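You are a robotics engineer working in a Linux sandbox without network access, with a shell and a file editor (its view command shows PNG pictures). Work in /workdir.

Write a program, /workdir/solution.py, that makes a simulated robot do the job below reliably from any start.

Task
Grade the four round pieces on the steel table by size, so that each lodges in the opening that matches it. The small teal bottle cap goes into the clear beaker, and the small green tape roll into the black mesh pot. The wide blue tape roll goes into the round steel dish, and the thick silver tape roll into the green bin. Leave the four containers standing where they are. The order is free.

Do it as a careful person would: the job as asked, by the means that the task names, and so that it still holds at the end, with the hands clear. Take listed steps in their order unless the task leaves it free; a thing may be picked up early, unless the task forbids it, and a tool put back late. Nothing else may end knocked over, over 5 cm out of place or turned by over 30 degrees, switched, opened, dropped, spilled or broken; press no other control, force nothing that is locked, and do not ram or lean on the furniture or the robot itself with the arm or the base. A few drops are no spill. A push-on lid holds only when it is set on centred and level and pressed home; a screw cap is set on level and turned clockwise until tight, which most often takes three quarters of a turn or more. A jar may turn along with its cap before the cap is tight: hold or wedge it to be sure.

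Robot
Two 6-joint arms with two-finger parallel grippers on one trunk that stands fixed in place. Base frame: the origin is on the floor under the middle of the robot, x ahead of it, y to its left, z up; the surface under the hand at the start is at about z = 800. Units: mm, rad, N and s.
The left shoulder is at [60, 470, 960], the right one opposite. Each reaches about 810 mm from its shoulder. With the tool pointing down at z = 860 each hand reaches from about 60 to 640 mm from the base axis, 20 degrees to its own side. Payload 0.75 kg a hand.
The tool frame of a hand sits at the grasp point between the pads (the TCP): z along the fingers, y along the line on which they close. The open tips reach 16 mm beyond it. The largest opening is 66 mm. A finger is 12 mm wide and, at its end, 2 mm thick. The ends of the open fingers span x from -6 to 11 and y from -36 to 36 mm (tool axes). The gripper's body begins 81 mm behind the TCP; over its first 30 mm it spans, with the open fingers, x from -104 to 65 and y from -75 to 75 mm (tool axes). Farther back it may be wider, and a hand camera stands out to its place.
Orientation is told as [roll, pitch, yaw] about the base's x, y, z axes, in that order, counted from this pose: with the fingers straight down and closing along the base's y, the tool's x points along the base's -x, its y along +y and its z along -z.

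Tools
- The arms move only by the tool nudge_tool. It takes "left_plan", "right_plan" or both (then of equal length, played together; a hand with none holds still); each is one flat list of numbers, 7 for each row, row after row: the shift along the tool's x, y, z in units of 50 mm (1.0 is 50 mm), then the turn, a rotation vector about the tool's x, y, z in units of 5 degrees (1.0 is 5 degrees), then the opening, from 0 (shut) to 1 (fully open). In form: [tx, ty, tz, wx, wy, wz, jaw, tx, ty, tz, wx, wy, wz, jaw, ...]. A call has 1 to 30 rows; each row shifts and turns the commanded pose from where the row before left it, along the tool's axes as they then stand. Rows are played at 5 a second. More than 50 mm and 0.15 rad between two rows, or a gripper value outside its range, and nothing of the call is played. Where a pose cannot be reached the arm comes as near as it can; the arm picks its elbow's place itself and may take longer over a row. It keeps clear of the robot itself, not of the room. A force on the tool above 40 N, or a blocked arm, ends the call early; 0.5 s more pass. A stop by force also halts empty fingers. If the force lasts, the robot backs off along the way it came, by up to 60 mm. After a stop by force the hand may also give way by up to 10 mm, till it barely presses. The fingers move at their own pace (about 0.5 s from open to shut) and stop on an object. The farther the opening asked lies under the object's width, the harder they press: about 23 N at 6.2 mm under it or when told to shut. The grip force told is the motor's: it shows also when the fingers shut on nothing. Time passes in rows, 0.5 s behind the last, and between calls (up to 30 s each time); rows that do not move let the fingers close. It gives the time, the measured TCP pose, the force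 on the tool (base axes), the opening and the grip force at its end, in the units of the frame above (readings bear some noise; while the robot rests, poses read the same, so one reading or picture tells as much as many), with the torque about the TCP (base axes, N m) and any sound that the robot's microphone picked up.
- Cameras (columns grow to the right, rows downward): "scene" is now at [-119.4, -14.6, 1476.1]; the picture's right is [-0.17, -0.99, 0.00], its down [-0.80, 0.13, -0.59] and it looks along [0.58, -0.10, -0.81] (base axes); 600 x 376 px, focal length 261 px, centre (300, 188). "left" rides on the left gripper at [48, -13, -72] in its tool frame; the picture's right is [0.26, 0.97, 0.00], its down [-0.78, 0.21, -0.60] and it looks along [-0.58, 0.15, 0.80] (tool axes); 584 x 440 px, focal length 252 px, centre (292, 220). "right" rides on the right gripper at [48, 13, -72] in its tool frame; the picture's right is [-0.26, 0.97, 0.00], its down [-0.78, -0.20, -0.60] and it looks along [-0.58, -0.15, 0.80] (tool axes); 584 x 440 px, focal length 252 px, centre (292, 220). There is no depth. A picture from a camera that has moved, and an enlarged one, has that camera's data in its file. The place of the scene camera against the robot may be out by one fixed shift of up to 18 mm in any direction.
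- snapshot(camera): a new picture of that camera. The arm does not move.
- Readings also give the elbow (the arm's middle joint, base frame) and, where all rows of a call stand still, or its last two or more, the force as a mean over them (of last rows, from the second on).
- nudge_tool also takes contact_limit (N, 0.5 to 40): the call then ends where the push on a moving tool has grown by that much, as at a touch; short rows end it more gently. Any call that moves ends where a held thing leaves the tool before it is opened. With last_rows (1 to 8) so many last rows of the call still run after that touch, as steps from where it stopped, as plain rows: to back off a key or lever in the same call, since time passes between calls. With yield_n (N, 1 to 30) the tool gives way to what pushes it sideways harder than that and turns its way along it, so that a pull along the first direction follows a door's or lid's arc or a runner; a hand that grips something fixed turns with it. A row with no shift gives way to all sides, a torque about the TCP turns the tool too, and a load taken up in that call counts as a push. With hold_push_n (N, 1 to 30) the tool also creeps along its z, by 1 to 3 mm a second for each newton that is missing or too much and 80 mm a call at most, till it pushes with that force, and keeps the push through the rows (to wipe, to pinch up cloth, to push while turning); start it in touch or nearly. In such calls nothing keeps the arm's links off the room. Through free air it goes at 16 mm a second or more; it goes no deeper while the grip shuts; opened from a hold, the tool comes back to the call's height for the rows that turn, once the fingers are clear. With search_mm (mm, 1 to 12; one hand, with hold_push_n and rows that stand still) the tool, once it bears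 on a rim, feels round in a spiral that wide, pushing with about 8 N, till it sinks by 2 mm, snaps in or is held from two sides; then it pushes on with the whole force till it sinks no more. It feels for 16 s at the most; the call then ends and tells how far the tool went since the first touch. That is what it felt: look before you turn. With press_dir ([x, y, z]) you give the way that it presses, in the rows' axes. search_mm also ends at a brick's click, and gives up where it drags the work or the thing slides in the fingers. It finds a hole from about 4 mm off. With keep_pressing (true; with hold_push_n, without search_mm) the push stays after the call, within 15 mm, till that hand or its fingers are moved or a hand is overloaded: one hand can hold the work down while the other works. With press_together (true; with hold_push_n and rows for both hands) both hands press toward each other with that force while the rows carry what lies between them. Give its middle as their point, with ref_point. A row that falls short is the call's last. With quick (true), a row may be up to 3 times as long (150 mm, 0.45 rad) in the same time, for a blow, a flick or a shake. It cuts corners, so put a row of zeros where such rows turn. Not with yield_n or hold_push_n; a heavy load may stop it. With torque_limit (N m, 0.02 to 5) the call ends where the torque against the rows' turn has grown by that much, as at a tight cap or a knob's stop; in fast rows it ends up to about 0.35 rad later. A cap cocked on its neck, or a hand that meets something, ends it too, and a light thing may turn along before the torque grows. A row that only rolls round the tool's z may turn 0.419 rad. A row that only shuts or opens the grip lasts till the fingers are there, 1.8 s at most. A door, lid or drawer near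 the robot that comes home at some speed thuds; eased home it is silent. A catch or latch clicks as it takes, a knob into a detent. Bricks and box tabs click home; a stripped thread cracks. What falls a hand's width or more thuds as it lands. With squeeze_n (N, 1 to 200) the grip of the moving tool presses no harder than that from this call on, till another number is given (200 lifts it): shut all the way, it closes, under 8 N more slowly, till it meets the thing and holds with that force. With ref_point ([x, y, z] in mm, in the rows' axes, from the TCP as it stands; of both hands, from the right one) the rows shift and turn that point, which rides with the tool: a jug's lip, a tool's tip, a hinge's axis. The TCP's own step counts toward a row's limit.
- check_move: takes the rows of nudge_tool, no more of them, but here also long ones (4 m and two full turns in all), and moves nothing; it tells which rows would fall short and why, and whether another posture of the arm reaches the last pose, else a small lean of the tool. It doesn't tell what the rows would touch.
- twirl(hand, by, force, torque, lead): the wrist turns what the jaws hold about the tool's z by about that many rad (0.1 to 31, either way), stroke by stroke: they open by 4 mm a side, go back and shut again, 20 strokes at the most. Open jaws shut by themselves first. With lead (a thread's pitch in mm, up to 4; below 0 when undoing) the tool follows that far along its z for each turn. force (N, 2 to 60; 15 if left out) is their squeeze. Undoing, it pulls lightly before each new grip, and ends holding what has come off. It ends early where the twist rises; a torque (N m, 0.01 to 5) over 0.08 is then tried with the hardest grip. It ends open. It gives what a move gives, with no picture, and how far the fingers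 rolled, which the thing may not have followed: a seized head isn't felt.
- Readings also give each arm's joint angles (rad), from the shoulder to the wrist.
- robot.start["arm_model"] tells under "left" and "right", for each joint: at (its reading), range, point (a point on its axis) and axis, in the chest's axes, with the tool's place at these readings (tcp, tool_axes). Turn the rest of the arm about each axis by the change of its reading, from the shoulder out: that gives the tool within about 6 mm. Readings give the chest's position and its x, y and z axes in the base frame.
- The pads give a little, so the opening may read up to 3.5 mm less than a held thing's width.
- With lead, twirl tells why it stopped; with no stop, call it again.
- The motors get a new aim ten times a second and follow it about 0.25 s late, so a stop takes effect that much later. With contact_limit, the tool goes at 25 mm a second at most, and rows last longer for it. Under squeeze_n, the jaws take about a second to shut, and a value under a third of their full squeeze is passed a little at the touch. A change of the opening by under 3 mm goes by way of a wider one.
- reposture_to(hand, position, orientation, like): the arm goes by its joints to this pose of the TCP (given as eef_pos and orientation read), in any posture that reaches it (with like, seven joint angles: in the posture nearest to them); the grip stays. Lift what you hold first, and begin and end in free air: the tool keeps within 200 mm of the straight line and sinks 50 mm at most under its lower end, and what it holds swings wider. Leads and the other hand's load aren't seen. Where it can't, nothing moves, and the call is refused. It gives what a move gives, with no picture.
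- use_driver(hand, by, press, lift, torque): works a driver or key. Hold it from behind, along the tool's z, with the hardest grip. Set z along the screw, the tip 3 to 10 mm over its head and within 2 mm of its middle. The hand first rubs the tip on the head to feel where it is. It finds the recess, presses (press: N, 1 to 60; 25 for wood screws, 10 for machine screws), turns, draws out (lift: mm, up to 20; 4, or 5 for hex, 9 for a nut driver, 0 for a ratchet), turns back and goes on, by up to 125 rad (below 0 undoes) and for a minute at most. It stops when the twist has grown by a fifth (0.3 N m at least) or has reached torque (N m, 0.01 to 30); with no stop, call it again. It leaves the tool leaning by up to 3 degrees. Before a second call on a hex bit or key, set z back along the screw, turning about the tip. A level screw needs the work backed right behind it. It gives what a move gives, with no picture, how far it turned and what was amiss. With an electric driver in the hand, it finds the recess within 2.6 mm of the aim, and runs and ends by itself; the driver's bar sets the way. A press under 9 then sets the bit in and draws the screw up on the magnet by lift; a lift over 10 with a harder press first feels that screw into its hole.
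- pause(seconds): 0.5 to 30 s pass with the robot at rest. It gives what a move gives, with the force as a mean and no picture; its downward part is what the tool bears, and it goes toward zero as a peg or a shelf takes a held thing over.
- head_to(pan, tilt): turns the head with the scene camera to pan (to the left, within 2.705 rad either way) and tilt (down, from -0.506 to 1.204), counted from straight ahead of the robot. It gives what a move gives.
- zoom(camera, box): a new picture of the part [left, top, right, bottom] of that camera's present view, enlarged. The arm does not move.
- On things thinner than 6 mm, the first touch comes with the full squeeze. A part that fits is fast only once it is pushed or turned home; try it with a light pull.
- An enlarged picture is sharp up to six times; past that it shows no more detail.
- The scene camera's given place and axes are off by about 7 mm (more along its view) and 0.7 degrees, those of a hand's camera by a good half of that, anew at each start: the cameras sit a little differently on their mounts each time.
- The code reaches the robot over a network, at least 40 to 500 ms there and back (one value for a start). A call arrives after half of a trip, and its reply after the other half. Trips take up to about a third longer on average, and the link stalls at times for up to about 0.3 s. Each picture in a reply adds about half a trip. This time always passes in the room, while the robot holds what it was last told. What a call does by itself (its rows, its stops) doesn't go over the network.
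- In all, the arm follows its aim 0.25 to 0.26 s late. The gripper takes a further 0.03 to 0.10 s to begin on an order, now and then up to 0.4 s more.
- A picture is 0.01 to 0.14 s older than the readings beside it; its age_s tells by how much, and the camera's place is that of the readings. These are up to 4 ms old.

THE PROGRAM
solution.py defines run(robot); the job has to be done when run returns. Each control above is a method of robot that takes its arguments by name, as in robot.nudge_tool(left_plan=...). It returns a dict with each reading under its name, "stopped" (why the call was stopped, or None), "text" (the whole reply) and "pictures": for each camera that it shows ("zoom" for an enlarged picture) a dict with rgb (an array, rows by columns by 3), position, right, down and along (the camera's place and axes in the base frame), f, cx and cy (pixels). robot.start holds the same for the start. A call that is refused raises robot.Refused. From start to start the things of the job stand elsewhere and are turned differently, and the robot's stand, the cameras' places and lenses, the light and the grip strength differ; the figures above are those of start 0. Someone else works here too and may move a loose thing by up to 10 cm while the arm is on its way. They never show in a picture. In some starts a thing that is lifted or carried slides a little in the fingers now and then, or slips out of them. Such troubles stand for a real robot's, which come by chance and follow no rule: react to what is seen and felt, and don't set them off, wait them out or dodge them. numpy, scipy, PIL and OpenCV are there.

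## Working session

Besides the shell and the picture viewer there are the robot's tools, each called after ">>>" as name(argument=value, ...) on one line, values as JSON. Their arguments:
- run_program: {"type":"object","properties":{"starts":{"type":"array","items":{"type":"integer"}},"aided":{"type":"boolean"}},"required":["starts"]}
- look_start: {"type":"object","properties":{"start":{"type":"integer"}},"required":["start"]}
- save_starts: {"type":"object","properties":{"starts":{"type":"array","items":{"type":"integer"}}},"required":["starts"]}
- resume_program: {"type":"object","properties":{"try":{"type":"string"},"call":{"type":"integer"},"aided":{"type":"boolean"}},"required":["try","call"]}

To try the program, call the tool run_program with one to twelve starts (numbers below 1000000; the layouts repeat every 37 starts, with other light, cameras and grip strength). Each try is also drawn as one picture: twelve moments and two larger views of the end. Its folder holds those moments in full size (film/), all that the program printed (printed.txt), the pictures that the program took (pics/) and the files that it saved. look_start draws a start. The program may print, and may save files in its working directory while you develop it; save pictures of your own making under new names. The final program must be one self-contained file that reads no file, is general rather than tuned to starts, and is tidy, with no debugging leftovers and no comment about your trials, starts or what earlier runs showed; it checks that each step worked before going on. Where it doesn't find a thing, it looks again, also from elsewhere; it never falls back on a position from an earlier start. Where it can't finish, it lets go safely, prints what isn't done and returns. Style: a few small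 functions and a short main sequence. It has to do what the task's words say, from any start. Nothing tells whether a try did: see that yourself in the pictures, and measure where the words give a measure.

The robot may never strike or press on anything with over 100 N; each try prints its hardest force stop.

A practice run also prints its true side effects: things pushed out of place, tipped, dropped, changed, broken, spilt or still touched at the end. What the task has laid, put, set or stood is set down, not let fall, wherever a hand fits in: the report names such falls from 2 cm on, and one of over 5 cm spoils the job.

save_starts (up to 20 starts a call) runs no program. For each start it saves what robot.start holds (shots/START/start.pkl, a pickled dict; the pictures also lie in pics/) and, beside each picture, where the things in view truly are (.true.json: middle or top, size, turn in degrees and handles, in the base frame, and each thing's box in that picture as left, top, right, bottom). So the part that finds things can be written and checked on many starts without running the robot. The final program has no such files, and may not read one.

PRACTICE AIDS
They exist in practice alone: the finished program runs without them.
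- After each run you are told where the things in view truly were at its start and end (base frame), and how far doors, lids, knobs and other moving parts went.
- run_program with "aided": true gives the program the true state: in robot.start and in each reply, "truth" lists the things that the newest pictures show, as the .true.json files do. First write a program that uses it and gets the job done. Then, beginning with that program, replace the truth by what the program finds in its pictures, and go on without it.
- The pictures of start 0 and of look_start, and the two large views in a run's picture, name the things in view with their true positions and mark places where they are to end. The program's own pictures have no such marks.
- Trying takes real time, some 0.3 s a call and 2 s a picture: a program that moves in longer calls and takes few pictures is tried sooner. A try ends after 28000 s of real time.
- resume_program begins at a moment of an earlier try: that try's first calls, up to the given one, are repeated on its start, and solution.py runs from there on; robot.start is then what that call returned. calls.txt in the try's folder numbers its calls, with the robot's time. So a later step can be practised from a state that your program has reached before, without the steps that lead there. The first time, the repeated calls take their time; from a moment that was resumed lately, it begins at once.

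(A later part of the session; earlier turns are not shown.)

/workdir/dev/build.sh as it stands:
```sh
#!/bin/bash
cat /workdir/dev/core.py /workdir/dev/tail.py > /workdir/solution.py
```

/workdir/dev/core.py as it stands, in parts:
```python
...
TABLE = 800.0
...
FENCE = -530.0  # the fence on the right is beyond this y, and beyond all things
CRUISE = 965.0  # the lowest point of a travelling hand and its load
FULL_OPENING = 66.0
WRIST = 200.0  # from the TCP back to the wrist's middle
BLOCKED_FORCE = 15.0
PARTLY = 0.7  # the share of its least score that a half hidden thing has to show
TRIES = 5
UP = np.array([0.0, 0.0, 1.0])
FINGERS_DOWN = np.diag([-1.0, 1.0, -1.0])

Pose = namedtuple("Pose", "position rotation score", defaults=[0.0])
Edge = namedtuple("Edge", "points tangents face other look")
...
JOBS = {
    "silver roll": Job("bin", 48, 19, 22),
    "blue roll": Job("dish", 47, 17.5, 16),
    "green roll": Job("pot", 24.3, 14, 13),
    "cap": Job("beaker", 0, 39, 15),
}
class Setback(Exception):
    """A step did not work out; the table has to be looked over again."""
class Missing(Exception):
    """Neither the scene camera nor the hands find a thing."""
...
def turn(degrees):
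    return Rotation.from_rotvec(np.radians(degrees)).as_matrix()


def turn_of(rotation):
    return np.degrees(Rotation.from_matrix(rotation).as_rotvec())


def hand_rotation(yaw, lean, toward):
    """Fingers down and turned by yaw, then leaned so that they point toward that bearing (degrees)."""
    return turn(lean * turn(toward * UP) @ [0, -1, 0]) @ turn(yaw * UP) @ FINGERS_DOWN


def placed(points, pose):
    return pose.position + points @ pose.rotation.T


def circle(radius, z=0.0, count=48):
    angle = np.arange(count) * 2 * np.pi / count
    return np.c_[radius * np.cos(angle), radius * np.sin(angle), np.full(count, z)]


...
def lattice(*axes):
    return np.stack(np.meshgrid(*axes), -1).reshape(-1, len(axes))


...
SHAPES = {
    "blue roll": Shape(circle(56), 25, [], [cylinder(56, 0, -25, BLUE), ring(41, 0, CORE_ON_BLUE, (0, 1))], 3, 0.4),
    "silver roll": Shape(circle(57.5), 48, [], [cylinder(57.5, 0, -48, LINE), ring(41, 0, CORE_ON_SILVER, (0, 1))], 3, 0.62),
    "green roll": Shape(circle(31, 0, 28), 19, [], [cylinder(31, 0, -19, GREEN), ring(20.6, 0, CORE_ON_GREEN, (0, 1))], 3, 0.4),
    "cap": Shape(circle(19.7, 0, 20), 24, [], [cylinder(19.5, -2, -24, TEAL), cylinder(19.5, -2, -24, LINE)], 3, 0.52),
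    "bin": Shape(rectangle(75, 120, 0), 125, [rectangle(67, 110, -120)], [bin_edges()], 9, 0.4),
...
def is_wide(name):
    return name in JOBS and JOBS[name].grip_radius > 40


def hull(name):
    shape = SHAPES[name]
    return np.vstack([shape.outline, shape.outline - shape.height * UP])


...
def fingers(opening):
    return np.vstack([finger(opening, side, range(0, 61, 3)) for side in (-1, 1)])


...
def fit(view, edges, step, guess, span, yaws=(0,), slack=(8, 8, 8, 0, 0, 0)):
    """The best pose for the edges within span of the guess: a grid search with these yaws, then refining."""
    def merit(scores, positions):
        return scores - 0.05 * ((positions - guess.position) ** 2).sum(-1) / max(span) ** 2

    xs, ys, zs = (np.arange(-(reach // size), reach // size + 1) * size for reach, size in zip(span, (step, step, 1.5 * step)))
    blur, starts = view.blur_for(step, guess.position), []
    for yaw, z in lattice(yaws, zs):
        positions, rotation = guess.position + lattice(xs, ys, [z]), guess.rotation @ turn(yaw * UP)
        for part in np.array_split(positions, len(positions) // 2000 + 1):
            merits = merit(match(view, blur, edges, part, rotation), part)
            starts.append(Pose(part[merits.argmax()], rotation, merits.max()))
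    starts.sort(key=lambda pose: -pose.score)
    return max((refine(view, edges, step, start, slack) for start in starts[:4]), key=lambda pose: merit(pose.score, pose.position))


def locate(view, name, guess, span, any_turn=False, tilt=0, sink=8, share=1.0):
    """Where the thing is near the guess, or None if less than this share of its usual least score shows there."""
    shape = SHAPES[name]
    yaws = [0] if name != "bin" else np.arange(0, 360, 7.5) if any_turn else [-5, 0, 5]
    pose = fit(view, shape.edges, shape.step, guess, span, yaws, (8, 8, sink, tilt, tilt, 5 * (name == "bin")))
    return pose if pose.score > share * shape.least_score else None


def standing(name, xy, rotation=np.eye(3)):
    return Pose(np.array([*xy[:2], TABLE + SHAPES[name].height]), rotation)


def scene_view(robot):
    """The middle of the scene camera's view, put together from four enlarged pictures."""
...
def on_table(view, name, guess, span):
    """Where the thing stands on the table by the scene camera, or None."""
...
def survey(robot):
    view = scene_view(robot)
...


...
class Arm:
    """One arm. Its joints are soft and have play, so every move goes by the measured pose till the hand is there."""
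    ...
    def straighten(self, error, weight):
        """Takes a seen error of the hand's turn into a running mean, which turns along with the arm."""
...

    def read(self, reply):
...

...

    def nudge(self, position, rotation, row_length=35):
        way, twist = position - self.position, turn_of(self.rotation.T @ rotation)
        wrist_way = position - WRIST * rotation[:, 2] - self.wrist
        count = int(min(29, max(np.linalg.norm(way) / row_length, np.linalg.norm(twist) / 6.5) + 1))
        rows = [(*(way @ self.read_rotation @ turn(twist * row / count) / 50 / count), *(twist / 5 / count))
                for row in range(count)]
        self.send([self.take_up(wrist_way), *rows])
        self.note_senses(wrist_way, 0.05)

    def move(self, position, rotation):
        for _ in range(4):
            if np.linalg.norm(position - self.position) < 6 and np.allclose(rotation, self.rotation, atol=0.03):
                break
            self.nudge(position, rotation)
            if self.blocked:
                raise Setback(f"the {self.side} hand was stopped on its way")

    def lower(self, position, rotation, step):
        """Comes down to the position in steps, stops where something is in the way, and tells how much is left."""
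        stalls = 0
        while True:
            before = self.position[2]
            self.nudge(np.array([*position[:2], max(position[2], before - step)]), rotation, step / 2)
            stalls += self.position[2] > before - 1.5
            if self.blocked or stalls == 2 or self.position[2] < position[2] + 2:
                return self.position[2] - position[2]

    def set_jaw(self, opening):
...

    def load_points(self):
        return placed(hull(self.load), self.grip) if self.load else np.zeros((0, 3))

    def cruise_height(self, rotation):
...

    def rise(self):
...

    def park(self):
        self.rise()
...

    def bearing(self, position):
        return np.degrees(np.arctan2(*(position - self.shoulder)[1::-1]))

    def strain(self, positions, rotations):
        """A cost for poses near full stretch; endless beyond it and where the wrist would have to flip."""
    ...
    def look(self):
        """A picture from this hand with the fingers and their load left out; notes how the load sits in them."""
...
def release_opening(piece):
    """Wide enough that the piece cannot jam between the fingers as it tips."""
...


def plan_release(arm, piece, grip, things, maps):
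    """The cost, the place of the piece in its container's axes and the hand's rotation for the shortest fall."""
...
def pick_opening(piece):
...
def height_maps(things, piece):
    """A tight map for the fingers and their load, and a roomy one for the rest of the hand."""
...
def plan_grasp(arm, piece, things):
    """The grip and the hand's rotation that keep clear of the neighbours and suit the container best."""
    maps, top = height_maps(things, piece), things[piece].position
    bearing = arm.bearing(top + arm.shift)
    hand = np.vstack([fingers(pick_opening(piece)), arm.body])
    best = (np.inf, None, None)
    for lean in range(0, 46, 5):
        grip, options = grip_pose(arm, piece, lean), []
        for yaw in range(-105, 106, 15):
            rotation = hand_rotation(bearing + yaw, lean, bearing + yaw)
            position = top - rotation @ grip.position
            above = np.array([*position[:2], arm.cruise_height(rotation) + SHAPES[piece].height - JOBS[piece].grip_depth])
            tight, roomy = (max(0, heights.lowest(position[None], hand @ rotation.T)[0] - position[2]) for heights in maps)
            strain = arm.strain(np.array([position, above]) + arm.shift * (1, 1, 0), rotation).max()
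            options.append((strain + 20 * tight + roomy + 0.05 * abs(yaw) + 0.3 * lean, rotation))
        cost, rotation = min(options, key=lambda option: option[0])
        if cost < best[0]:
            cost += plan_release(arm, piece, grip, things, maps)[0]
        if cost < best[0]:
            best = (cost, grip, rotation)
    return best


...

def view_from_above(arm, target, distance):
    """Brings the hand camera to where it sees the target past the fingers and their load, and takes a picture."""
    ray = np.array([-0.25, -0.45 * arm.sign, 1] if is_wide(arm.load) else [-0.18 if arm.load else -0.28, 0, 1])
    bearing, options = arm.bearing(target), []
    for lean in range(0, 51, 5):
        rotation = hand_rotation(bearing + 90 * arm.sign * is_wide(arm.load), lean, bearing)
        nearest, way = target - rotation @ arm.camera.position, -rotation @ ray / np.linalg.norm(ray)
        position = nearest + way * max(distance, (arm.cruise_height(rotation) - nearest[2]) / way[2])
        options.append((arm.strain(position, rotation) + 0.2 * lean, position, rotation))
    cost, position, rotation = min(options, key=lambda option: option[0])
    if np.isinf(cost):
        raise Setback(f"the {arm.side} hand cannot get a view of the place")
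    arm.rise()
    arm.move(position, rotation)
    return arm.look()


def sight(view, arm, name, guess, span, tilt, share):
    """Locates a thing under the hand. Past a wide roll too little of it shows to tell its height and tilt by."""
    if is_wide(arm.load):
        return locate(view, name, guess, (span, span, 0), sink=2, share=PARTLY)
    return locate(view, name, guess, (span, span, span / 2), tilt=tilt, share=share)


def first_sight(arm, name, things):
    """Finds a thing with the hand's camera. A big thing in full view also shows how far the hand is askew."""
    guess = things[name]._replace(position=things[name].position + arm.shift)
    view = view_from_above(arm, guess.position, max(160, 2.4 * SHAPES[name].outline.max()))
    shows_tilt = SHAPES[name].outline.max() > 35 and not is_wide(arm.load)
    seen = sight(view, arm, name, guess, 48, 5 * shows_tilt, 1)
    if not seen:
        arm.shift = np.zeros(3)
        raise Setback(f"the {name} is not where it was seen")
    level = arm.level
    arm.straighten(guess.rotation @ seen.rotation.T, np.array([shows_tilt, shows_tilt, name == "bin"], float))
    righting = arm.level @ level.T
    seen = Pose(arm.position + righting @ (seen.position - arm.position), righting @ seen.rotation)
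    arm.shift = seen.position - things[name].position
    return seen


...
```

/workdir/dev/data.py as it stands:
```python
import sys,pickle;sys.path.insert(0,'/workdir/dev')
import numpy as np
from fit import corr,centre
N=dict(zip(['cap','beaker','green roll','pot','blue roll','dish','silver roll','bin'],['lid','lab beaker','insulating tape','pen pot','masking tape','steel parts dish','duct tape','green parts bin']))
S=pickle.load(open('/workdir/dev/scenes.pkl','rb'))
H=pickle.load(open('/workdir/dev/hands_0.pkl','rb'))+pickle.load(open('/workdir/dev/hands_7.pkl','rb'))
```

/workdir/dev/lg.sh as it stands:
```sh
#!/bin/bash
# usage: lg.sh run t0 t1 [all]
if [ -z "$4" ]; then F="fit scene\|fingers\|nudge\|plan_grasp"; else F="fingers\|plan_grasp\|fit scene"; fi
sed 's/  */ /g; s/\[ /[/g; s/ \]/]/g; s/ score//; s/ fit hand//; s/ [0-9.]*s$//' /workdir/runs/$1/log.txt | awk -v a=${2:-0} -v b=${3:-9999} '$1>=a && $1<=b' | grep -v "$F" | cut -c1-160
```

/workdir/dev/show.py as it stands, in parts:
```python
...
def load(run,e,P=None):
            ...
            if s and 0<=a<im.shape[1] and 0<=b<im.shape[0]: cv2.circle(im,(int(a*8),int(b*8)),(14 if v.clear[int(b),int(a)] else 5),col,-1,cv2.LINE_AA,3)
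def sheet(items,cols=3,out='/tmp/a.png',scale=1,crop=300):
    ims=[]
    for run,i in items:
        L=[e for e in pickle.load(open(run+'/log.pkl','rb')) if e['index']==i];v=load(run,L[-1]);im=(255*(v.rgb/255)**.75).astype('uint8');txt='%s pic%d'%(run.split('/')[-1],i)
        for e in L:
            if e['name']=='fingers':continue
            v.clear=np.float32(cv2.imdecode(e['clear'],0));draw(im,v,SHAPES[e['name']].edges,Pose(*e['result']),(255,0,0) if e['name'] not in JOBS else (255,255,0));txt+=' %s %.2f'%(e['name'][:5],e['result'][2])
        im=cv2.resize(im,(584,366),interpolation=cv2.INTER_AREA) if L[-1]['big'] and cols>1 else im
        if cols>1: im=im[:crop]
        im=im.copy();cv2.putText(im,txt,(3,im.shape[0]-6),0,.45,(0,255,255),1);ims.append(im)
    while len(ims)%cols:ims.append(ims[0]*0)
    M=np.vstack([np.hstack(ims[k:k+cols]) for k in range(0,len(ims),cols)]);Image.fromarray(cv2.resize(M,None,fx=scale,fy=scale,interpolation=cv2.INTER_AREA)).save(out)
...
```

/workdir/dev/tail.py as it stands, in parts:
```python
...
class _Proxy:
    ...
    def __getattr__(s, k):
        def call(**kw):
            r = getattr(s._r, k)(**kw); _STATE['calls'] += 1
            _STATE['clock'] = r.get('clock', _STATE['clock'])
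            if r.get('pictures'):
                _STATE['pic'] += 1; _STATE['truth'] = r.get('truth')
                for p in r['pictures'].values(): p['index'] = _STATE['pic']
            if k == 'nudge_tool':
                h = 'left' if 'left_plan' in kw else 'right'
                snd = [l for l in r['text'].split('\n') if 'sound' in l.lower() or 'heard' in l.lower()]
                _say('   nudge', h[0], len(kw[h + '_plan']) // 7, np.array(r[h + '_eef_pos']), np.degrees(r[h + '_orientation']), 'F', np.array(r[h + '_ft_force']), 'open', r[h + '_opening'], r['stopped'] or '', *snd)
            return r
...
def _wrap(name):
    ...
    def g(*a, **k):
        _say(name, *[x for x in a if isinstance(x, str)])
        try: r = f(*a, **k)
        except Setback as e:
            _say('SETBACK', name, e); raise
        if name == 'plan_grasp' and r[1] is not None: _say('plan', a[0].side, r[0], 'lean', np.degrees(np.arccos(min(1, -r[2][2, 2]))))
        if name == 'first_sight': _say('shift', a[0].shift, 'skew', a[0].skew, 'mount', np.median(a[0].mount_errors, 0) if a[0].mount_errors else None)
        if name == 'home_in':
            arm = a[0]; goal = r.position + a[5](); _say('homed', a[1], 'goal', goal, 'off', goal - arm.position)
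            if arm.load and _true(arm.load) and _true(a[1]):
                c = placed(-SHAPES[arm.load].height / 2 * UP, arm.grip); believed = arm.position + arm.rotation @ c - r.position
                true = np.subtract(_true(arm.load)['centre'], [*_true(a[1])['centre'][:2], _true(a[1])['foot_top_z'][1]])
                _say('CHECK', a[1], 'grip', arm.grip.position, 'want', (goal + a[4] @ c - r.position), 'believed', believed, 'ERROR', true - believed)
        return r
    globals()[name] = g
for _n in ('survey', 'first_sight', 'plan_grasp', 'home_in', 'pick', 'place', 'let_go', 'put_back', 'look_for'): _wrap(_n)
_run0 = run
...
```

```bash
cd /workdir/dev; cp core.py core_v4.py; python3 - <<'EOF'
s=open('core.py').read()
old=s[s.index('def view_from_above('):]
new='''def view_from_above(arm, target, distance):
    """Brings the hand camera to where it sees the target past the fingers, and takes a picture."""
    bearing, options = arm.bearing(target), []
    for lean in range(0, 51, 5):
        rotation = hand_rotation(bearing, lean, bearing)
        nearest, way = target - rotation @ arm.camera.position, -rotation @ SIGHT_LINE
        position = nearest + way * max(distance, (arm.cruise_height(rotation) - nearest[2]) / way[2])
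        options.append((arm.strain(position, rotation) + 0.2 * lean, position, rotation))
    cost, position, rotation = min(options, key=lambda option: option[0])
    if np.isinf(cost):
        raise Setback(f"the {arm.side} hand cannot get a view of the place")
    arm.rise()
    arm.move(position, rotation)
    return arm.look()


def first_sight(arm, name, things):
    """Finds a thing with the hand's camera. All but the small pieces also show how far the hand is askew."""
    guess = things[name]._replace(position=things[name].position + arm.shift)
    view = view_from_above(arm, guess.position, max(160, 2.4 * SHAPES[name].outline.max()))
    shows_tilt = name not in JOBS or is_wide(name)
    seen = locate(view, name, guess, (48, 48, 24), tilt=5 * shows_tilt)
    if not seen:
        arm.shift = np.zeros(3)
        raise Setback(f"the {name} is not where it was seen")
    level = arm.level
    arm.straighten(guess.rotation @ seen.rotation.T, np.array([shows_tilt, shows_tilt, name == "bin"], float))
    righting = arm.level @ level.T
    seen = Pose(arm.position + righting @ (seen.position - arm.position), righting @ seen.rotation)
    arm.shift = seen.position - things[name].position
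    return seen


def sight_again(arm, name, seen, span):
    """A closer look, or None. Past a wide roll too little shows to tell the height and tilt by."""
    depth, tilt, sink = (0, 0, 2) if is_wide(arm.load) else (span / 2, 3, 8)
    return locate(arm.look(), name, seen, (span, span, depth), tilt=tilt, sink=sink, share=PARTLY)


def check_unmoved(robot, name, things):
    """Asks the scene camera, for when the load hides the container from the hand's."""
    now = on_table(scene_view(robot), name, things[name], (110, 110))
    if now and np.linalg.norm(now.position - things[name].position) > 30:
        raise Setback(f"the {name} has been moved")


def home_in(arm, name, seen, rotation, offset):
    """Comes down to just over a thing, looking on the way. Offset gives the goal of the TCP from the thing's origin."""
    for gap in (CLEARANCE, 12, 8, 8, 8):
        height = seen.position[2] + gap - (np.vstack([fingers(arm.opening), arm.load_points()]) @ rotation[2]).min()
        if arm.lower(np.array([*(seen.position + offset())[:2], height]), rotation, 40) > 8:
            raise Setback(f"something is in the way over the {name}")
        again = sight_again(arm, name, seen, 21 if gap == CLEARANCE else 12)
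        if not again and not is_wide(arm.load):
            raise Setback(f"the {name} is no longer under the hand")
        seen = again or seen
        if gap < CLEARANCE and np.linalg.norm((seen.position + offset() - arm.position)[:2]) < 2.5:
            break
    return seen


def pick(arm, piece, things):
    seen = first_sight(arm, piece, things)
    cost, grip, rotation = plan_grasp(arm, piece, things)
    if np.isinf(cost):
        raise Setback(f"the {arm.side} hand cannot take the {piece} to its container")
    arm.jaw, offset = pick_opening(piece), -rotation @ grip.position
    arm.travel(seen.position + offset, rotation, arm.cruise_height(rotation))
    seen = home_in(arm, piece, seen, rotation, lambda: offset)
    if arm.lower(seen.position + offset, rotation, 12) > 6:
        raise Setback(f"the fingers did not get down to the {piece}")
    arm.set_jaw(0)
    if abs(arm.opening - JOBS[piece].grip_width) > 5:
        arm.set_jaw(pick_opening(piece))
        raise Setback(f"the fingers missed the {piece}")
    arm.load, arm.grip, arm.taken_from = piece, grip, Pose(arm.position, rotation)


def carry(arm, position, rotation, heights):
    """Takes the load over to a position, lifted no higher than it takes to clear what stands on the way."""
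    hand, twist = np.vstack([fingers(arm.opening), arm.body, arm.load_points()]), turn_of(arm.rotation.T @ rotation)
    swath = arm.position - arm.shift + circle(12, 0, 6)
    lowest = max(heights.lowest(swath + part * (position - arm.position), hand @ (arm.rotation @ turn(part * twist)).T).max()
                 for part in np.linspace(0, 1, 20))
    arm.travel(position, rotation, min(lowest + arm.shift[2] + CLEARANCE - 6, max(map(arm.cruise_height, (arm.rotation, rotation)))))


def let_go(arm):
    """Opens the fingers. A small piece may stay hanging on one, so they shut again to feel whether it has gone."""
    piece, arm.load = arm.load, None
    for attempt in range(4):
        arm.set_jaw(release_opening(piece))
        if is_wide(piece):
            return
        if attempt:
            arm.nudge(arm.position - 6 * arm.rotation[:, 2], arm.rotation)
        arm.set_jaw(0)
        if arm.opening < 5:
            return
    arm.load = piece
    raise Setback(f"the {piece} did not leave the fingers")


def put_back(arm):
    position, rotation, _ = arm.taken_from
    arm.travel(position, rotation, arm.cruise_height(rotation))
    arm.lower(position, rotation, 12)
    piece, arm.load = arm.load, None
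    arm.set_jaw(pick_opening(piece))


def place(arm, seen, things):
    piece, name = arm.load, JOBS[arm.load].container

    def offset():
        return spot - rotation @ placed(-SHAPES[piece].height / 2 * UP, arm.grip)

    maps = height_maps(things, piece)
    cost, spot, rotation = plan_release(arm, piece, arm.grip, things, maps)
    if np.isinf(cost):
        raise Setback(f"the {arm.side} hand cannot reach into the {name}")
    carry(arm, seen.position + offset(), rotation, maps[1])
    seen = home_in(arm, name, seen, rotation, offset)
    if is_wide(piece):
        check_unmoved(arm.robot, name, things)
    if arm.lower(seen.position + offset(), rotation, 12) > 12:
        raise Setback(f"the {piece} did not go down into the {name}")
    if not is_wide(piece) and not sight_again(arm, name, seen, 9):
        check_unmoved(arm.robot, name, things)
    let_go(arm)


def look_for(arms, name, spots):
    """Looks for a thing with the hand cameras, spot by spot, and tells where it stands as the scene camera would."""
    for spot in spots:
        guess = standing(name, spot)
        arm = min(arms, key=lambda arm: np.linalg.norm(guess.position - arm.shoulder))
        seen = locate(view_from_above(arm, guess.position + arm.shift, 280), name, guess, (150, 150, 18), any_turn=True)
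        arm.park()
        if seen:
            return standing(name, seen.position - arm.shift, seen.rotation)
    raise Missing(f"the {name} is nowhere to be seen")


def is_sorted(arms, piece, things, fresh):
    """Whether the piece lies in its container. What the last survey missed of the two is looked for by hand."""
    container = JOBS[piece].container
    for name in (container, piece):
        if name not in fresh:
            known = [things[other].position for other in (container, name) if other in things]
            things[name] = look_for(arms, name, [*known, *lattice([360, 580], [-450, -200, 50, 280])])
    offset = (things[piece].position - things[container].position) @ things[container].rotation
    return (abs(offset[:2]) < SHAPES[container].outline[:, :2].max(0) - 12).all()


def carry_over(arms, piece, things):
    arm = min(arms, key=lambda arm: plan_grasp(arm, piece, things)[0])
    container = first_sight(arm, JOBS[piece].container, things)
    pick(arm, piece, things)
    place(arm, container, things)


def clear_away(arm):
    if arm.load:
        put_back(arm)
    arm.park()


def look_over(robot, arms, things):
    """Clears the view, notes where the things are now, and tells which were seen."""
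    for arm in arms:
        clear_away(arm)
    fresh = survey(robot)
    things.update(fresh)
    return fresh


def sort_piece(robot, arms, piece, things, fresh):
    """Works on a piece till it is seen in its container. Gives the survey that showed it there, or None."""
    for attempt in range(TRIES + 1):
        try:
            fresh = fresh or look_over(robot, arms, things)
            if is_sorted(arms, piece, things, fresh):
                return fresh
            if attempt < TRIES:
                carry_over(arms, piece, things)
        except (Setback, robot.Refused) as setback:
            print(f"Setback: {setback}.")
        except Missing as missing:
            print(f"Giving up: {missing}.")
            break
        fresh = None
    print(f"Not done: the {piece} is not in the {JOBS[piece].container}.")
    for arm in arms:
        with suppress(Setback, robot.Refused):
            clear_away(arm)
    return None


def run(robot):
    arms = [Arm(robot, side) for side in ("left", "right")]
    robot.head_to(pan=-0.15, tilt=0.85)
    things, fresh = {}, None
    for piece in JOBS:
        fresh = sort_piece(robot, arms, piece, things, fresh)
'''
s=s.replace(old,new)
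open('core.py','w').write(s)
EOF
grep -n "plan_grasp\|plan_release" /workdir/runs/011_start90/log.txt | head; grep -n -A1 " plan_grasp" /workdir/runs/011_start90/log.txt | head -20
```

```text
12:  6.4 #7 plan_grasp silver roll
13:  6.4 #7 plan_grasp silver roll
22: 17.8 #10 plan_grasp silver roll
93: 87.3 #63 plan_grasp blue roll
95: 87.3 #63 plan_grasp blue roll
103: 91.6 #66 plan_grasp blue roll
163:140.8 #113 plan_grasp green roll
164:140.8 #113 plan_grasp green roll
173:152.9 #116 plan_grasp green roll
228:191.6 #152 plan_grasp cap
12:  6.4 #7 plan_grasp silver roll
13:  6.4 #7 plan_grasp silver roll
14-  6.4 #7 plan right 10.6 lean 15.0
--
22: 17.8 #10 plan_grasp silver roll
23- 17.8 #10 plan right 14.3 lean 15.0
--
93: 87.3 #63 plan_grasp blue roll
94- 87.3 #63 plan left 44.0 lean 45.0
95: 87.3 #63 plan_grasp blue roll
96- 87.3 #63 pick blue roll
--
103: 91.6 #66 plan_grasp blue roll
104- 91.6 #66 plan left 47.8 lean 45.0
--
163:140.8 #113 plan_grasp green roll
164:140.8 #113 plan_grasp green roll
165-140.8 #113 plan right 89.0 lean 20.0
--
173:152.9 #116 plan_grasp green roll
```

```bash
cd /workdir/dev; python3 - <<'EOF'
s=open('core.py').read()
def rep(a,b,n=1):
    global s
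    assert s.count(a)>=1,a
    s=s.replace(a,b)
rep('''FULL_OPENING = 66.0
''','''CLEARANCE = 30.0  # of a carried piece over what stands on its way
FULL_OPENING = 66.0
''')
rep("CRUISE = 965.0  # the lowest point of a travelling hand and its load","CRUISE = 965.0  # a hand whose lowest point is at this height clears all things")
rep('''FINGERS_DOWN = np.diag([-1.0, 1.0, -1.0])
''','''FINGERS_DOWN = np.diag([-1.0, 1.0, -1.0])
SIGHT_LINE = np.array([-0.27, 0.0, 0.963])  # from a hand's camera past the fingers, in tool axes
''')
rep('''def circle(radius''','''def at_height(position, z):
    return np.array([*position[:2], z])


def circle(radius''')
rep("return Pose(np.array([*xy[:2], TABLE + SHAPES[name].height]), rotation)","return Pose(at_height(xy, TABLE + SHAPES[name].height), rotation)")
rep("def nudge(self, position, rotation, row_length=35):","def nudge(self, position, rotation, row_length):")
rep('''            self.nudge(position, rotation)
            if self.blocked''','''            self.nudge(position, rotation, 15 if self.load else 35)
            if self.blocked''')
rep("self.nudge(np.array([*position[:2], max(position[2], before - step)]), rotation, step / 2)","self.nudge(at_height(position, max(position[2], before - step)), rotation, step / 2)")
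old=s[s.index("    def load_points(self):"):s.index("    def bearing(self")]
rep(old,'''    def tips(self):
        """Points on the fingers and their load, in tool axes."""
        return np.vstack([fingers(self.opening), *([placed(hull(self.load), self.grip)] if self.load else [])])

    def cruise_height(self, rotation):
        return CRUISE - (np.vstack([self.tips(), self.body]) @ rotation[2]).min()

    def rise(self, ceiling=np.inf):
        height = min(ceiling, self.cruise_height(self.rotation))
        if self.position[2] < height - 10:
            self.move(at_height(self.position, height), self.rotation)

    def move_over(self, position, rotation, ceiling=np.inf):
        """Goes up and then across to above the position, at the cruising height or a lower ceiling."""
        self.rise(ceiling)
        self.move(at_height(position, min(ceiling, self.cruise_height(rotation))), rotation)

    def park(self):
        self.rise()
        self.jaw = FULL_OPENING
        self.move(np.array([220, 400 * self.sign, 1120]), FINGERS_DOWN)

''')
rep("above = np.array([*position[:2], arm.cruise_height(rotation) + SHAPES[piece].height - JOBS[piece].grip_depth])","above = at_height(position, arm.cruise_height(rotation) + SHAPES[piece].height - JOBS[piece].grip_depth)")
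rep("height = seen.position[2] + gap - (np.vstack([fingers(arm.opening), arm.load_points()]) @ rotation[2]).min()","height = seen.position[2] + gap - (arm.tips() @ rotation[2]).min()")
rep("arm.lower(np.array([*(seen.position + offset())[:2], height]), rotation, 40)","arm.lower(at_height(seen.position + offset(), height), rotation, 40)")
rep("arm.travel(seen.position + offset, rotation, arm.cruise_height(rotation))","arm.move_over(seen.position + offset, rotation)")
rep("np.vstack([fingers(arm.opening), arm.body, arm.load_points()]), turn_of","np.vstack([arm.tips(), arm.body]), turn_of")
rep("arm.travel(position, rotation, min(lowest + arm.shift[2] + CLEARANCE - 6, max(map(arm.cruise_height, (arm.rotation, rotation)))))","arm.move_over(position, rotation, lowest + arm.shift[2] + CLEARANCE - 6)")
rep("arm.travel(position, rotation, arm.cruise_height(rotation))","arm.move_over(position, rotation)")
rep("arm.nudge(arm.position - 6 * arm.rotation[:, 2], arm.rotation)","arm.nudge(arm.position - 6 * arm.rotation[:, 2], arm.rotation, 6)")
open('core.py','w').write(s)
t=open('tail.py').read()
t=t.replace("goal = r.position + a[5]()","goal = r.position + a[4]()").replace("(goal + a[4] @ c - r.position)","(goal + a[3] @ c - r.position)").replace("'let_go', 'put_back'","'carry', 'let_go', 'put_back'")
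t=t.replace("'open', r[h + '_opening'],","'open', r[h + '_opening'], 'grip', r[h + '_finger_force'],")
open('tail.py','w').write(t)
EOF
./build.sh; grep -n "load_points\|travel(" core.py; python3 -m pyflakes core.py 2>/dev/null; python3 -c "import core"
```

```text
(no output)
```

>>> run_program(starts=[74,77,76,90], aided=true)

```text
start 74: the program ran to its end; ended at 370 s after 241 calls; force stops 0; side effects: none; picture: runs/012_start74/film.png
truly, at the start (base frame, mm): lid middle [400.0, -81.0, 812.0], turned -90.0 degrees; lab beaker middle [506.0, -71.0, 847.0], turned 103.0 degrees; insulating tape middle [406.0, -177.0, 809.0], turned 131.0 degrees; pen pot middle [606.0, -190.0, 849.0], turned 35.0 degrees; masking tape middle [395.0, 94.0, 812.0], turned 62.0 degrees; steel parts dish middle [593.0, 181.0, 821.0], turned 38.0 degrees; duct tape middle [416.0, -307.0, 824.0], turned 14.0 degrees; green parts bin middle [655.0, -456.0, 862.0], turned -27.0 degrees
truly, at the end (base frame, mm): lab beaker middle [506.0, -71.0, 847.0], turned 103.0 degrees; insulating tape middle [611.0, -185.0, 836.0], turned 26.0 degrees; pen pot middle [606.0, -190.0, 849.0], turned 35.0 degrees; masking tape middle [593.0, 184.0, 826.0], turned 67.0 degrees; steel parts dish middle [593.0, 181.0, 821.0], turned 38.0 degrees; duct tape middle [650.0, -479.0, 828.0], turned -35.0 degrees; green parts bin middle [655.0, -456.0, 862.0], turned -27.0 degrees
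Setback: the green roll is no longer under the hand.
Giving up: the green roll is nowhere to be seen.
Not done: the green roll is not in the pot.
clock 369 real 696 calls 241

start 77: the program ran to its end; ended at 239 s after 169 calls; force stops 0; side effects: none; picture: runs/012_start77/film.png
truly, at the start (base frame, mm): lid middle [350.0, -71.0, 812.0], turned -90.0 degrees; lab beaker middle [456.0, -78.0, 847.0], turned 141.0 degrees; insulating tape middle [370.0, -212.0, 809.0], turned 137.0 degrees; pen pot middle [540.0, -195.0, 849.0], turned 1.0 degrees; masking tape middle [348.0, 115.0, 812.0], turned 63.0 degrees; steel parts dish middle [566.0, 177.0, 821.0], turned -18.0 degrees; duct tape middle [336.0, -518.0, 824.0], turned 1.0 degrees; green parts bin middle [571.0, -346.0, 862.0], turned -102.0 degrees
truly, at the end (base frame, mm): lab beaker middle [453.0, -77.0, 847.0], turned 140.0 degrees; insulating tape middle [538.0, -197.0, 813.0], turned 113.0 degrees; pen pot middle [540.0, -195.0, 849.0], turned 1.0 degrees; masking tape middle [568.0, 177.0, 826.0], turned 68.0 degrees; steel parts dish middle [566.0, 177.0, 821.0], turned -18.0 degrees; duct tape middle [575.0, -345.0, 828.0], turned 88.0 degrees; green parts bin middle [571.0, -346.0, 862.0], turned -102.0 degrees
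clock 238 real 498 calls 169

start 76: the program ran to its end; ended at 290 s after 196 calls; force stops 0; side effects: none; picture: runs/012_start76/film.png
truly, at the start (base frame, mm): lid middle [350.0, 39.0, 812.0], turned -90.0 degrees; lab beaker middle [562.0, 58.0, 847.0], turned 171.0 degrees; insulating tape middle [381.0, -165.0, 809.0], turned -63.0 degrees; pen pot middle [514.0, -60.0, 849.0], turned -64.0 degrees; masking tape middle [336.0, 280.0, 812.0], turned 130.0 degrees; steel parts dish middle [542.0, 250.0, 821.0], turned -60.0 degrees; duct tape middle [354.0, -299.0, 824.0], turned -85.0 degrees; green parts bin middle [611.0, -336.0, 862.0], turned -177.0 degrees
truly, at the end (base frame, mm): lid middle [567.0, 55.0, 816.0], turned -75.0 degrees; lab beaker middle [562.0, 58.0, 847.0], turned 171.0 degrees; insulating tape middle [516.0, -59.0, 813.0], turned -146.0 degrees; pen pot middle [514.0, -61.0, 849.0], turned -64.0 degrees; masking tape middle [545.0, 250.0, 826.0], turned 111.0 degrees; steel parts dish middle [542.0, 250.0, 821.0], turned -59.0 degrees; duct tape middle [619.0, -325.0, 828.0], turned -93.0 degrees; green parts bin middle [611.0, -336.0, 862.0], turned -177.0 degrees
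Setback: the blue roll slipped out of the fingers.
clock 289 real 591 calls 196

start 90: the program ran to its end; ended at 254 s after 185 calls; force stops 0; side effects: none; picture: runs/012_start90/film.png
truly, at the start (base frame, mm): lid middle [400.0, 14.0, 812.0], turned -90.0 degrees; lab beaker middle [527.0, 109.0, 847.0], turned 83.0 degrees; insulating tape middle [413.0, -81.0, 809.0], turned -151.0 degrees; pen pot middle [639.0, -45.0, 849.0], turned 164.0 degrees; masking tape middle [441.0, 233.0, 812.0], turned -8.0 degrees; steel parts dish middle [710.0, 126.0, 821.0], turned -43.0 degrees; duct tape middle [383.0, -316.0, 824.0], turned -112.0 degrees; green parts bin middle [594.0, -425.0, 862.0], turned -176.0 degrees
truly, at the end (base frame, mm): lid middle [525.0, 103.0, 816.0], turned -85.0 degrees; lab beaker middle [527.0, 109.0, 847.0], turned 83.0 degrees; insulating tape middle [643.0, -42.0, 813.0], turned 177.0 degrees; pen pot middle [643.0, -45.0, 849.0], turned 163.0 degrees; masking tape middle [708.0, 122.0, 826.0], turned -66.0 degrees; steel parts dish middle [710.0, 126.0, 821.0], turned -43.0 degrees; duct tape middle [594.0, -458.0, 828.0], turned -162.0 degrees; green parts bin middle [594.0, -425.0, 862.0], turned -176.0 degrees
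clock 253 real 520 calls 185
```

```bash
cd /workdir; dev/lg.sh 012_start74 195 300 | cut -c1-140 | head -50; grep -n -B5 -A1 "SETBACK carry\|SETBACK home_in.*slip" runs/012_start76/log.txt | sed 's/  */ /g; s/\[ /[/g; s/ \]/]/g' | cut -c1-190;  grep -h "CHECK" runs/012_*/log.txt | sed 's/  */ /g; s/\[ /[/g; s/ \]/]/g; s/believed.*ERROR/ERROR/' | cut -c1-150
```

```text
197.4 #134 pic46 green roll 0.66 [381.1 -263.5 821.1] moved [-5.3 -0.4 3.] vs true [-0.9 -2.5 2.1]
199.1 #136 pic47 green roll 0.64 [380.5 -263.7 821.1] moved [-0.6 -0.2 -0.] vs true [-1.5 -2.7 2.1]
199.1 #136 homed green roll goal [370.8 -241.1 824.1] off [-1.1 -0.8 -25.5]
204.0 #139 place
204.0 #139 carry
211.8 #141 home_in pot
212.9 #143 pic48 green roll 0.60 [604.3 -193.4 960.4] moved [1.5 0.3 -0.2] vs true [-2.7 -8.4 -17.6]
212.9 #143 pic48 pot 0.60 [608.2 -194. 901.3] moved [0.8 -1.8 1.5] vs true [2.2 -4. 3.3]
214.9 #145 pic49 green roll 0.60 [603.9 -196.4 947.6] moved [0. 0. 0.1] vs true [-3.1 -8.4 -18.4]
214.9 #145 pic49 pot 0.63 [607.8 -194.2 900.9] moved [-0.4 -0.1 -0.4] vs true [1.8 -4.2 2.9]
214.9 #145 homed pot goal [620. -192.6 896.1] off [-0.4 -0.6 -68.]
214.9 #145 CHECK pot grip [3.6 -23.2 4.] want [0. 0. -29.3] believed [0.4 0.6 38.7] ERROR [0.6 1.4 2.3]
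224.4 #152 pic50 green roll 0.61 [604.7 -200.1 880.4] moved [-0.1 0.2 0.3] vs true [-2.3 -8.1 -17.6]
224.4 #152 pic50 pot 0.65 [606.5 -195.4 900.8] moved [-1.3 -1.3 -0.1] vs true [0.5 -5.4 2.8]
224.4 #152 let_go
235.7 #158 survey
235.7 #162 look_for green roll
245.7 #164 pic55 green roll 0.38 [621.7 -190.6 829.9] moved [12. -17.2 10.9] vs true [10.7 -5.6 -42.1]
253.0 #168 pic56 green roll 0.02 [446.6 -266.5 837.6] moved [57.1 -20.4 18.6] vs true [-164.4 -81.5 -34.4]
259.0 #172 pic57 green roll 0.11 [511.9 -499.9 837.5] moved [151.9 -49.9 18.5] vs true [-99.1 -314.9 -34.5]
265.8 #176 pic58 green roll 0.20 [608. -545.1 795.9] moved [28. -95.1 -23.1] vs true [-3. -360.1 -76.1]
274.1 #181 pic59 green roll 0.06 [369.3 -125.2 832.5] moved [9.3 74.8 13.5] vs true [-241.7 59.8 -39.5]
281.3 #185 pic60 green roll 0.39 [612.6 -193.8 842.1] moved [32.6 6.2 23.1] vs true [1.6 -8.8 -29.9]
289.6 #189 pic61 green roll 0.06 [386.6 -28.5 814.6] moved [26.6 -78.5 -4.4] vs true [-224.4 156.5 -57.4]
299.4 #194 pic62 green roll 0.01 [583.7 49.9 824.2] moved [3.7 -0.1 5.2] vs true [-27.3 234.9 -47.8]
120-105.5 #71 nudge l 2 [312.3 239.2 825.8] [-1. -0.7 -35.2] F [1.3 -1.2 4.9] open 44.9 grip 0.2 
121-107.3 #72 nudge l 3 [312.3 239.4 824.9] [-1. -0.5 -35.2] F [-1.8 3.6 4.5] open 15.3 grip 33.3 
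122-107.3 #72 place
123-107.3 #72 carry
124-109.8 #73 nudge l 6 [314.5 236.8 897.8] [-1. -1.1 -35.2] F [2.8 -1.2 2.2] open 0.0 grip 25.7 stopped in row 6 (left hand): the held thing left the tool; the commanded pose is now the mea
125:109.8 #73 SETBACK carry the blue roll slipped out of the fingers
126-109.8 #73 SETBACK place the blue roll slipped out of the fingers
 54.6 #38 CHECK bin grip [5.6 -46.5 -6.4] want [-15.5 -31.4 -70.] ERROR [-0.3 0.5 -0.6]
131.8 #91 CHECK dish grip [-0.7 46.1 -1.] want [2.3 2.3 -13.4] ERROR [-1.7 -0.1 2.2]
214.9 #145 CHECK pot grip [3.6 -23.2 4.] want [0. 0. -29.3] ERROR [0.6 1.4 2.3]
354.0 #228 CHECK beaker grip [4.5 -1. 1.2] want [4.1 4.1 -5.1] ERROR [0.5 2.7 -1.]
 47.9 #30 CHECK bin grip [1.3 -47. -5.1] want [0. 0. -71.] ERROR [1.3 -5. 5.]
152.2 #104 CHECK dish grip [3.7 46.4 5.3] want [2.3 0. -15.5] ERROR [-0. 0.2 1.5]
207.8 #142 CHECK pot grip [3.3 -22.7 1.8] want [-0. 0. -29.3] ERROR [0.4 0.1 1.3]
272.7 #183 CHECK beaker grip [6.6 0.6 1.3] want [0. 0. -1.2] ERROR [-1.1 0.2 -1.6]
 42.0 #28 CHECK bin grip [0.7 -47.1 -0.5] want [0. 0. -90.] ERROR [4.4 -0.9 2.]
109.3 #77 CHECK dish grip [0.4 46.7 -0.6] want [2.3 0. -13.8] ERROR [-1. 1. 1.]
160.2 #113 CHECK pot grip [3.8 -23.8 3.4] want [0. -2. -27.8] ERROR [-2. -0.1 3.4]
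223.1 #156 CHECK beaker grip [3.6 -1.4 -2.9] want [0. 0. -6.1] ERROR [-1.5 0.5 -0.8]
 47.1 #32 CHECK bin grip [-0.1 -47.3 -6.7] want [2.2 -34.9 -93.4] ERROR [0.9 3.2 2.4]
119.5 #83 CHECK dish grip [0.2 44.5 -0.3] want [-2.3 2.3 4.3] ERROR [-5.9 -8.3 2.3]
172.6 #122 CHECK pot grip [2.2 -23.5 4.6] want [0. 0. -6.1] ERROR [6.1 2.7 -2.9]
237.6 #171 CHECK beaker grip [-0. 1.7 -2.] want [4.1 0. -4.4] ERROR [0.5 0.9 -2.8]
```

```bash
cd /workdir/dev; python3 - <<'EOF'
import pickle
from show import *
from PIL import Image
ims=[]
for run,idx in (('012_start74',[51,55,60]),('011_start85',None)):
    run='/workdir/runs/'+run
    L=pickle.load(open(run+'/log.pkl','rb'))
    es=[e for e in L if e['name']=='green roll' and (e['index'] in idx if idx else (e['big'] or e['span'][0]==150) and e['clock']>175)]
    for e in es[:3]:
        v=load(run,e);T=[t for t in e['truth'] if t['name']=='pen pot'][0]
        l=(np.array(T['centre'])-v.origin)@v.axes.T;c=v.centre+v.f*l[:2]/l[2]
        x0,y0=[int(np.clip(c[k]-75,0,v.rgb.shape[1-k]-150)) for k in (0,1)]
        im=cv2.resize((255*(v.rgb[y0:y0+150,x0:x0+150]/255)**.7).astype('uint8'),None,fx=2.6,fy=2.6,interpolation=cv2.INTER_CUBIC)
        cv2.putText(im,'%s pic%d %.2f'%(run[-11:],e['index'],e['result'][2]),(3,15),0,.5,(255,0,0),1);ims.append(im)
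while len(ims)%3: ims.append(ims[0]*0)
Image.fromarray(np.vstack([np.hstack(ims[k:k+3]) for k in range(0,len(ims),3)])).save('/tmp/a.png')
EOF
```

```text
(no output)
```

View /tmp/a.png

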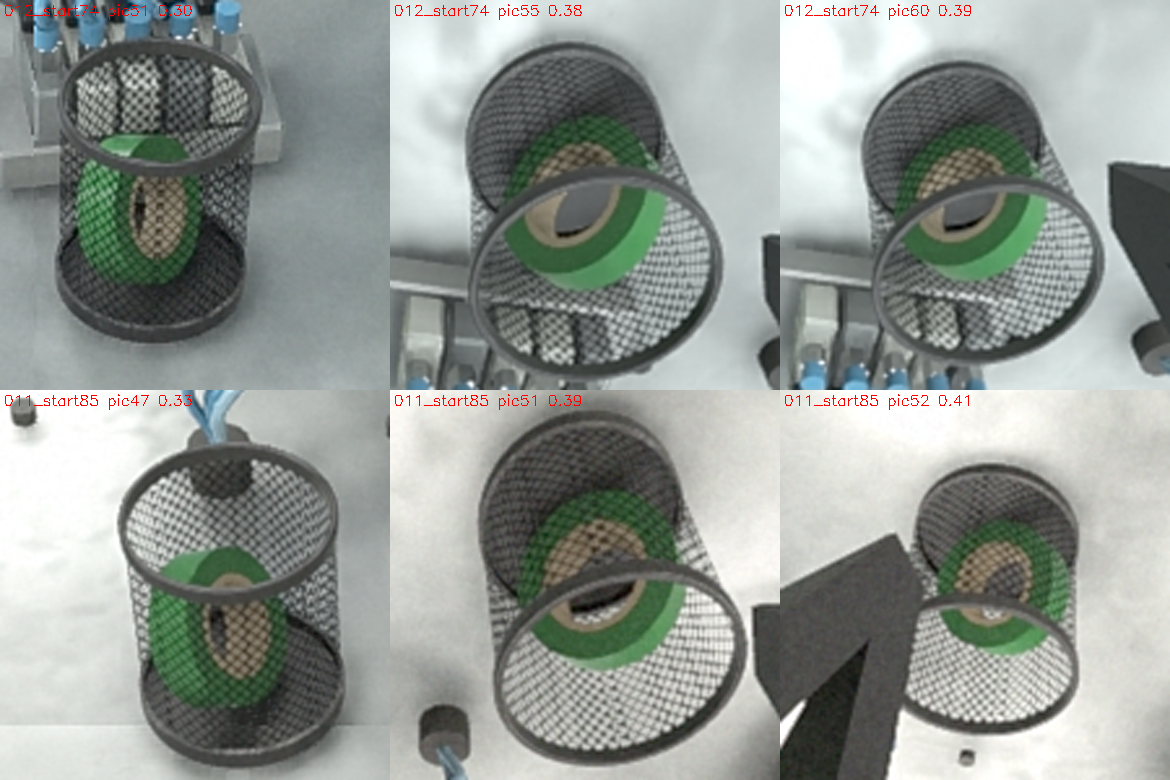

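```bash
cd /workdir/dev; sed -i 's/guess.position + lattice(xs, ys, \[z\]), guess.rotation @ turn(yaw \* UP)/guess.position + lattice(xs, ys, [z]), turn(yaw * UP) @ guess.rotation/' core.py; cat > t_edge.py <<'EOF'
import pickle,glob,time,sys
from show import *
from data import N
np.set_printoptions(suppress=True,linewidth=220,precision=2)
def edge(view,name,guess,span):
    shape=SHAPES[name]
    g=Pose(guess.position+(shape.outline.max()-shape.height)*UP,turn([90,0,0]))
    return fit(view,shape.edges,2*shape.step,g,(*span[:2],0),range(0,360,15),(8,8,8,8,8,0))
def report(run,e):
    v=load(run,e);t0=time.time();f=edge(v,e['name'],Pose(*e['guess']),e['span'])
    c=placed(-SHAPES[e['name']].height/2*UP,f);T=[t for t in e['truth'] if t['name']==N[e['name']]]
    print(run[-11:],e['index'],e['name'],'flat %.2f edge %.2f'%(e['result'][2],f.score),'axis z %.2f'%f.rotation[2,2],(c-T[0]['centre']).round() if T else c.round(),'%.0fs'%(time.time()-t0),flush=True)
if sys.argv[1]=='a':
  for run,idx in (('012_start74',[51,55,56,58,60]),('011_start85',[47,51,52])):
    run='/workdir/runs/'+run
    for e in pickle.load(open(run+'/log.pkl','rb')):
        if e['name']=='green roll' and e['index'] in idx: report(run,e)
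else:
  for run in ('011_start74','011_start90','012_start77'):
    run='/workdir/runs/'+run
    L=[e for e in pickle.load(open(run+'/log.pkl','rb')) if e['big'] and e['span'][0]>200 and e['name'] in JOBS]
    for e in L[-4:]: report(run,e)
EOF
python3 t_edge.py a & python3 t_edge.py b; wait
```

```text
012_start74 51 green roll flat 0.30 edge 0.54 axis z -0.14 [12. 16. -7.] 2s
012_start74 55 green roll flat 0.38 edge 0.59 axis z -0.29 [ 4. -2.  2.] 0s
011_start74 62 blue roll flat 0.19 edge 0.45 axis z -0.03 [  -4. -563.  815.] 2s
012_start74 56 green roll flat 0.02 edge 0.03 axis z 0.09 [-167.  -80.   -6.] 0s
012_start74 58 green roll flat 0.20 edge 0.48 axis z 0.14 [  13. -393.  -21.] 0s
012_start74 60 green roll flat 0.39 edge 0.63 axis z -0.30 [ 6. -3.  2.] 0s
011_start74 62 silver roll flat 0.34 edge 0.67 axis z 0.06 [-101.  656.   33.] 2s
011_start85 47 green roll flat 0.33 edge 0.45 axis z -0.18 [ -6. -16.  -8.] 2s
011_start74 62 green roll flat 0.70 edge 0.67 axis z 0.11 [-9. 20. 14.] 2s
011_start85 51 green roll flat 0.39 edge 0.61 axis z -0.33 [-2.  3.  1.] 0s
011_start85 52 green roll flat 0.41 edge 0.63 axis z -0.25 [-1.  8.  1.] 0s
011_start74 62 cap flat 0.73 edge 0.72 axis z -0.13 [ 8. 14. -4.] 2s
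011_start90 70 blue roll flat 0.49 edge 0.48 axis z 0.33 [-37.  -1.  24.] 2s
011_start90 70 silver roll flat 0.45 edge 0.73 axis z -0.20 [  3. 430.  39.] 2s
011_start90 70 green roll flat 0.67 edge 0.64 axis z 0.14 [-24.  -2.  11.] 2s
011_start90 70 cap flat 0.78 edge 0.76 axis z -0.12 [-7. -3. -5.] 2s
012_start77 53 blue roll flat 0.57 edge 0.52 axis z 0.14 [-25. -12.  29.] 2s
012_start77 53 silver roll flat 0.78 edge 0.75 axis z -0.01 [-31.  13.  30.] 2s
012_start77 53 green roll flat 0.73 edge 0.69 axis z 0.06 [-13.  -3.  14.] 2s
012_start77 53 cap flat 0.61 edge 0.60 axis z 0.14 [-1. -8. -1.] 2s
```

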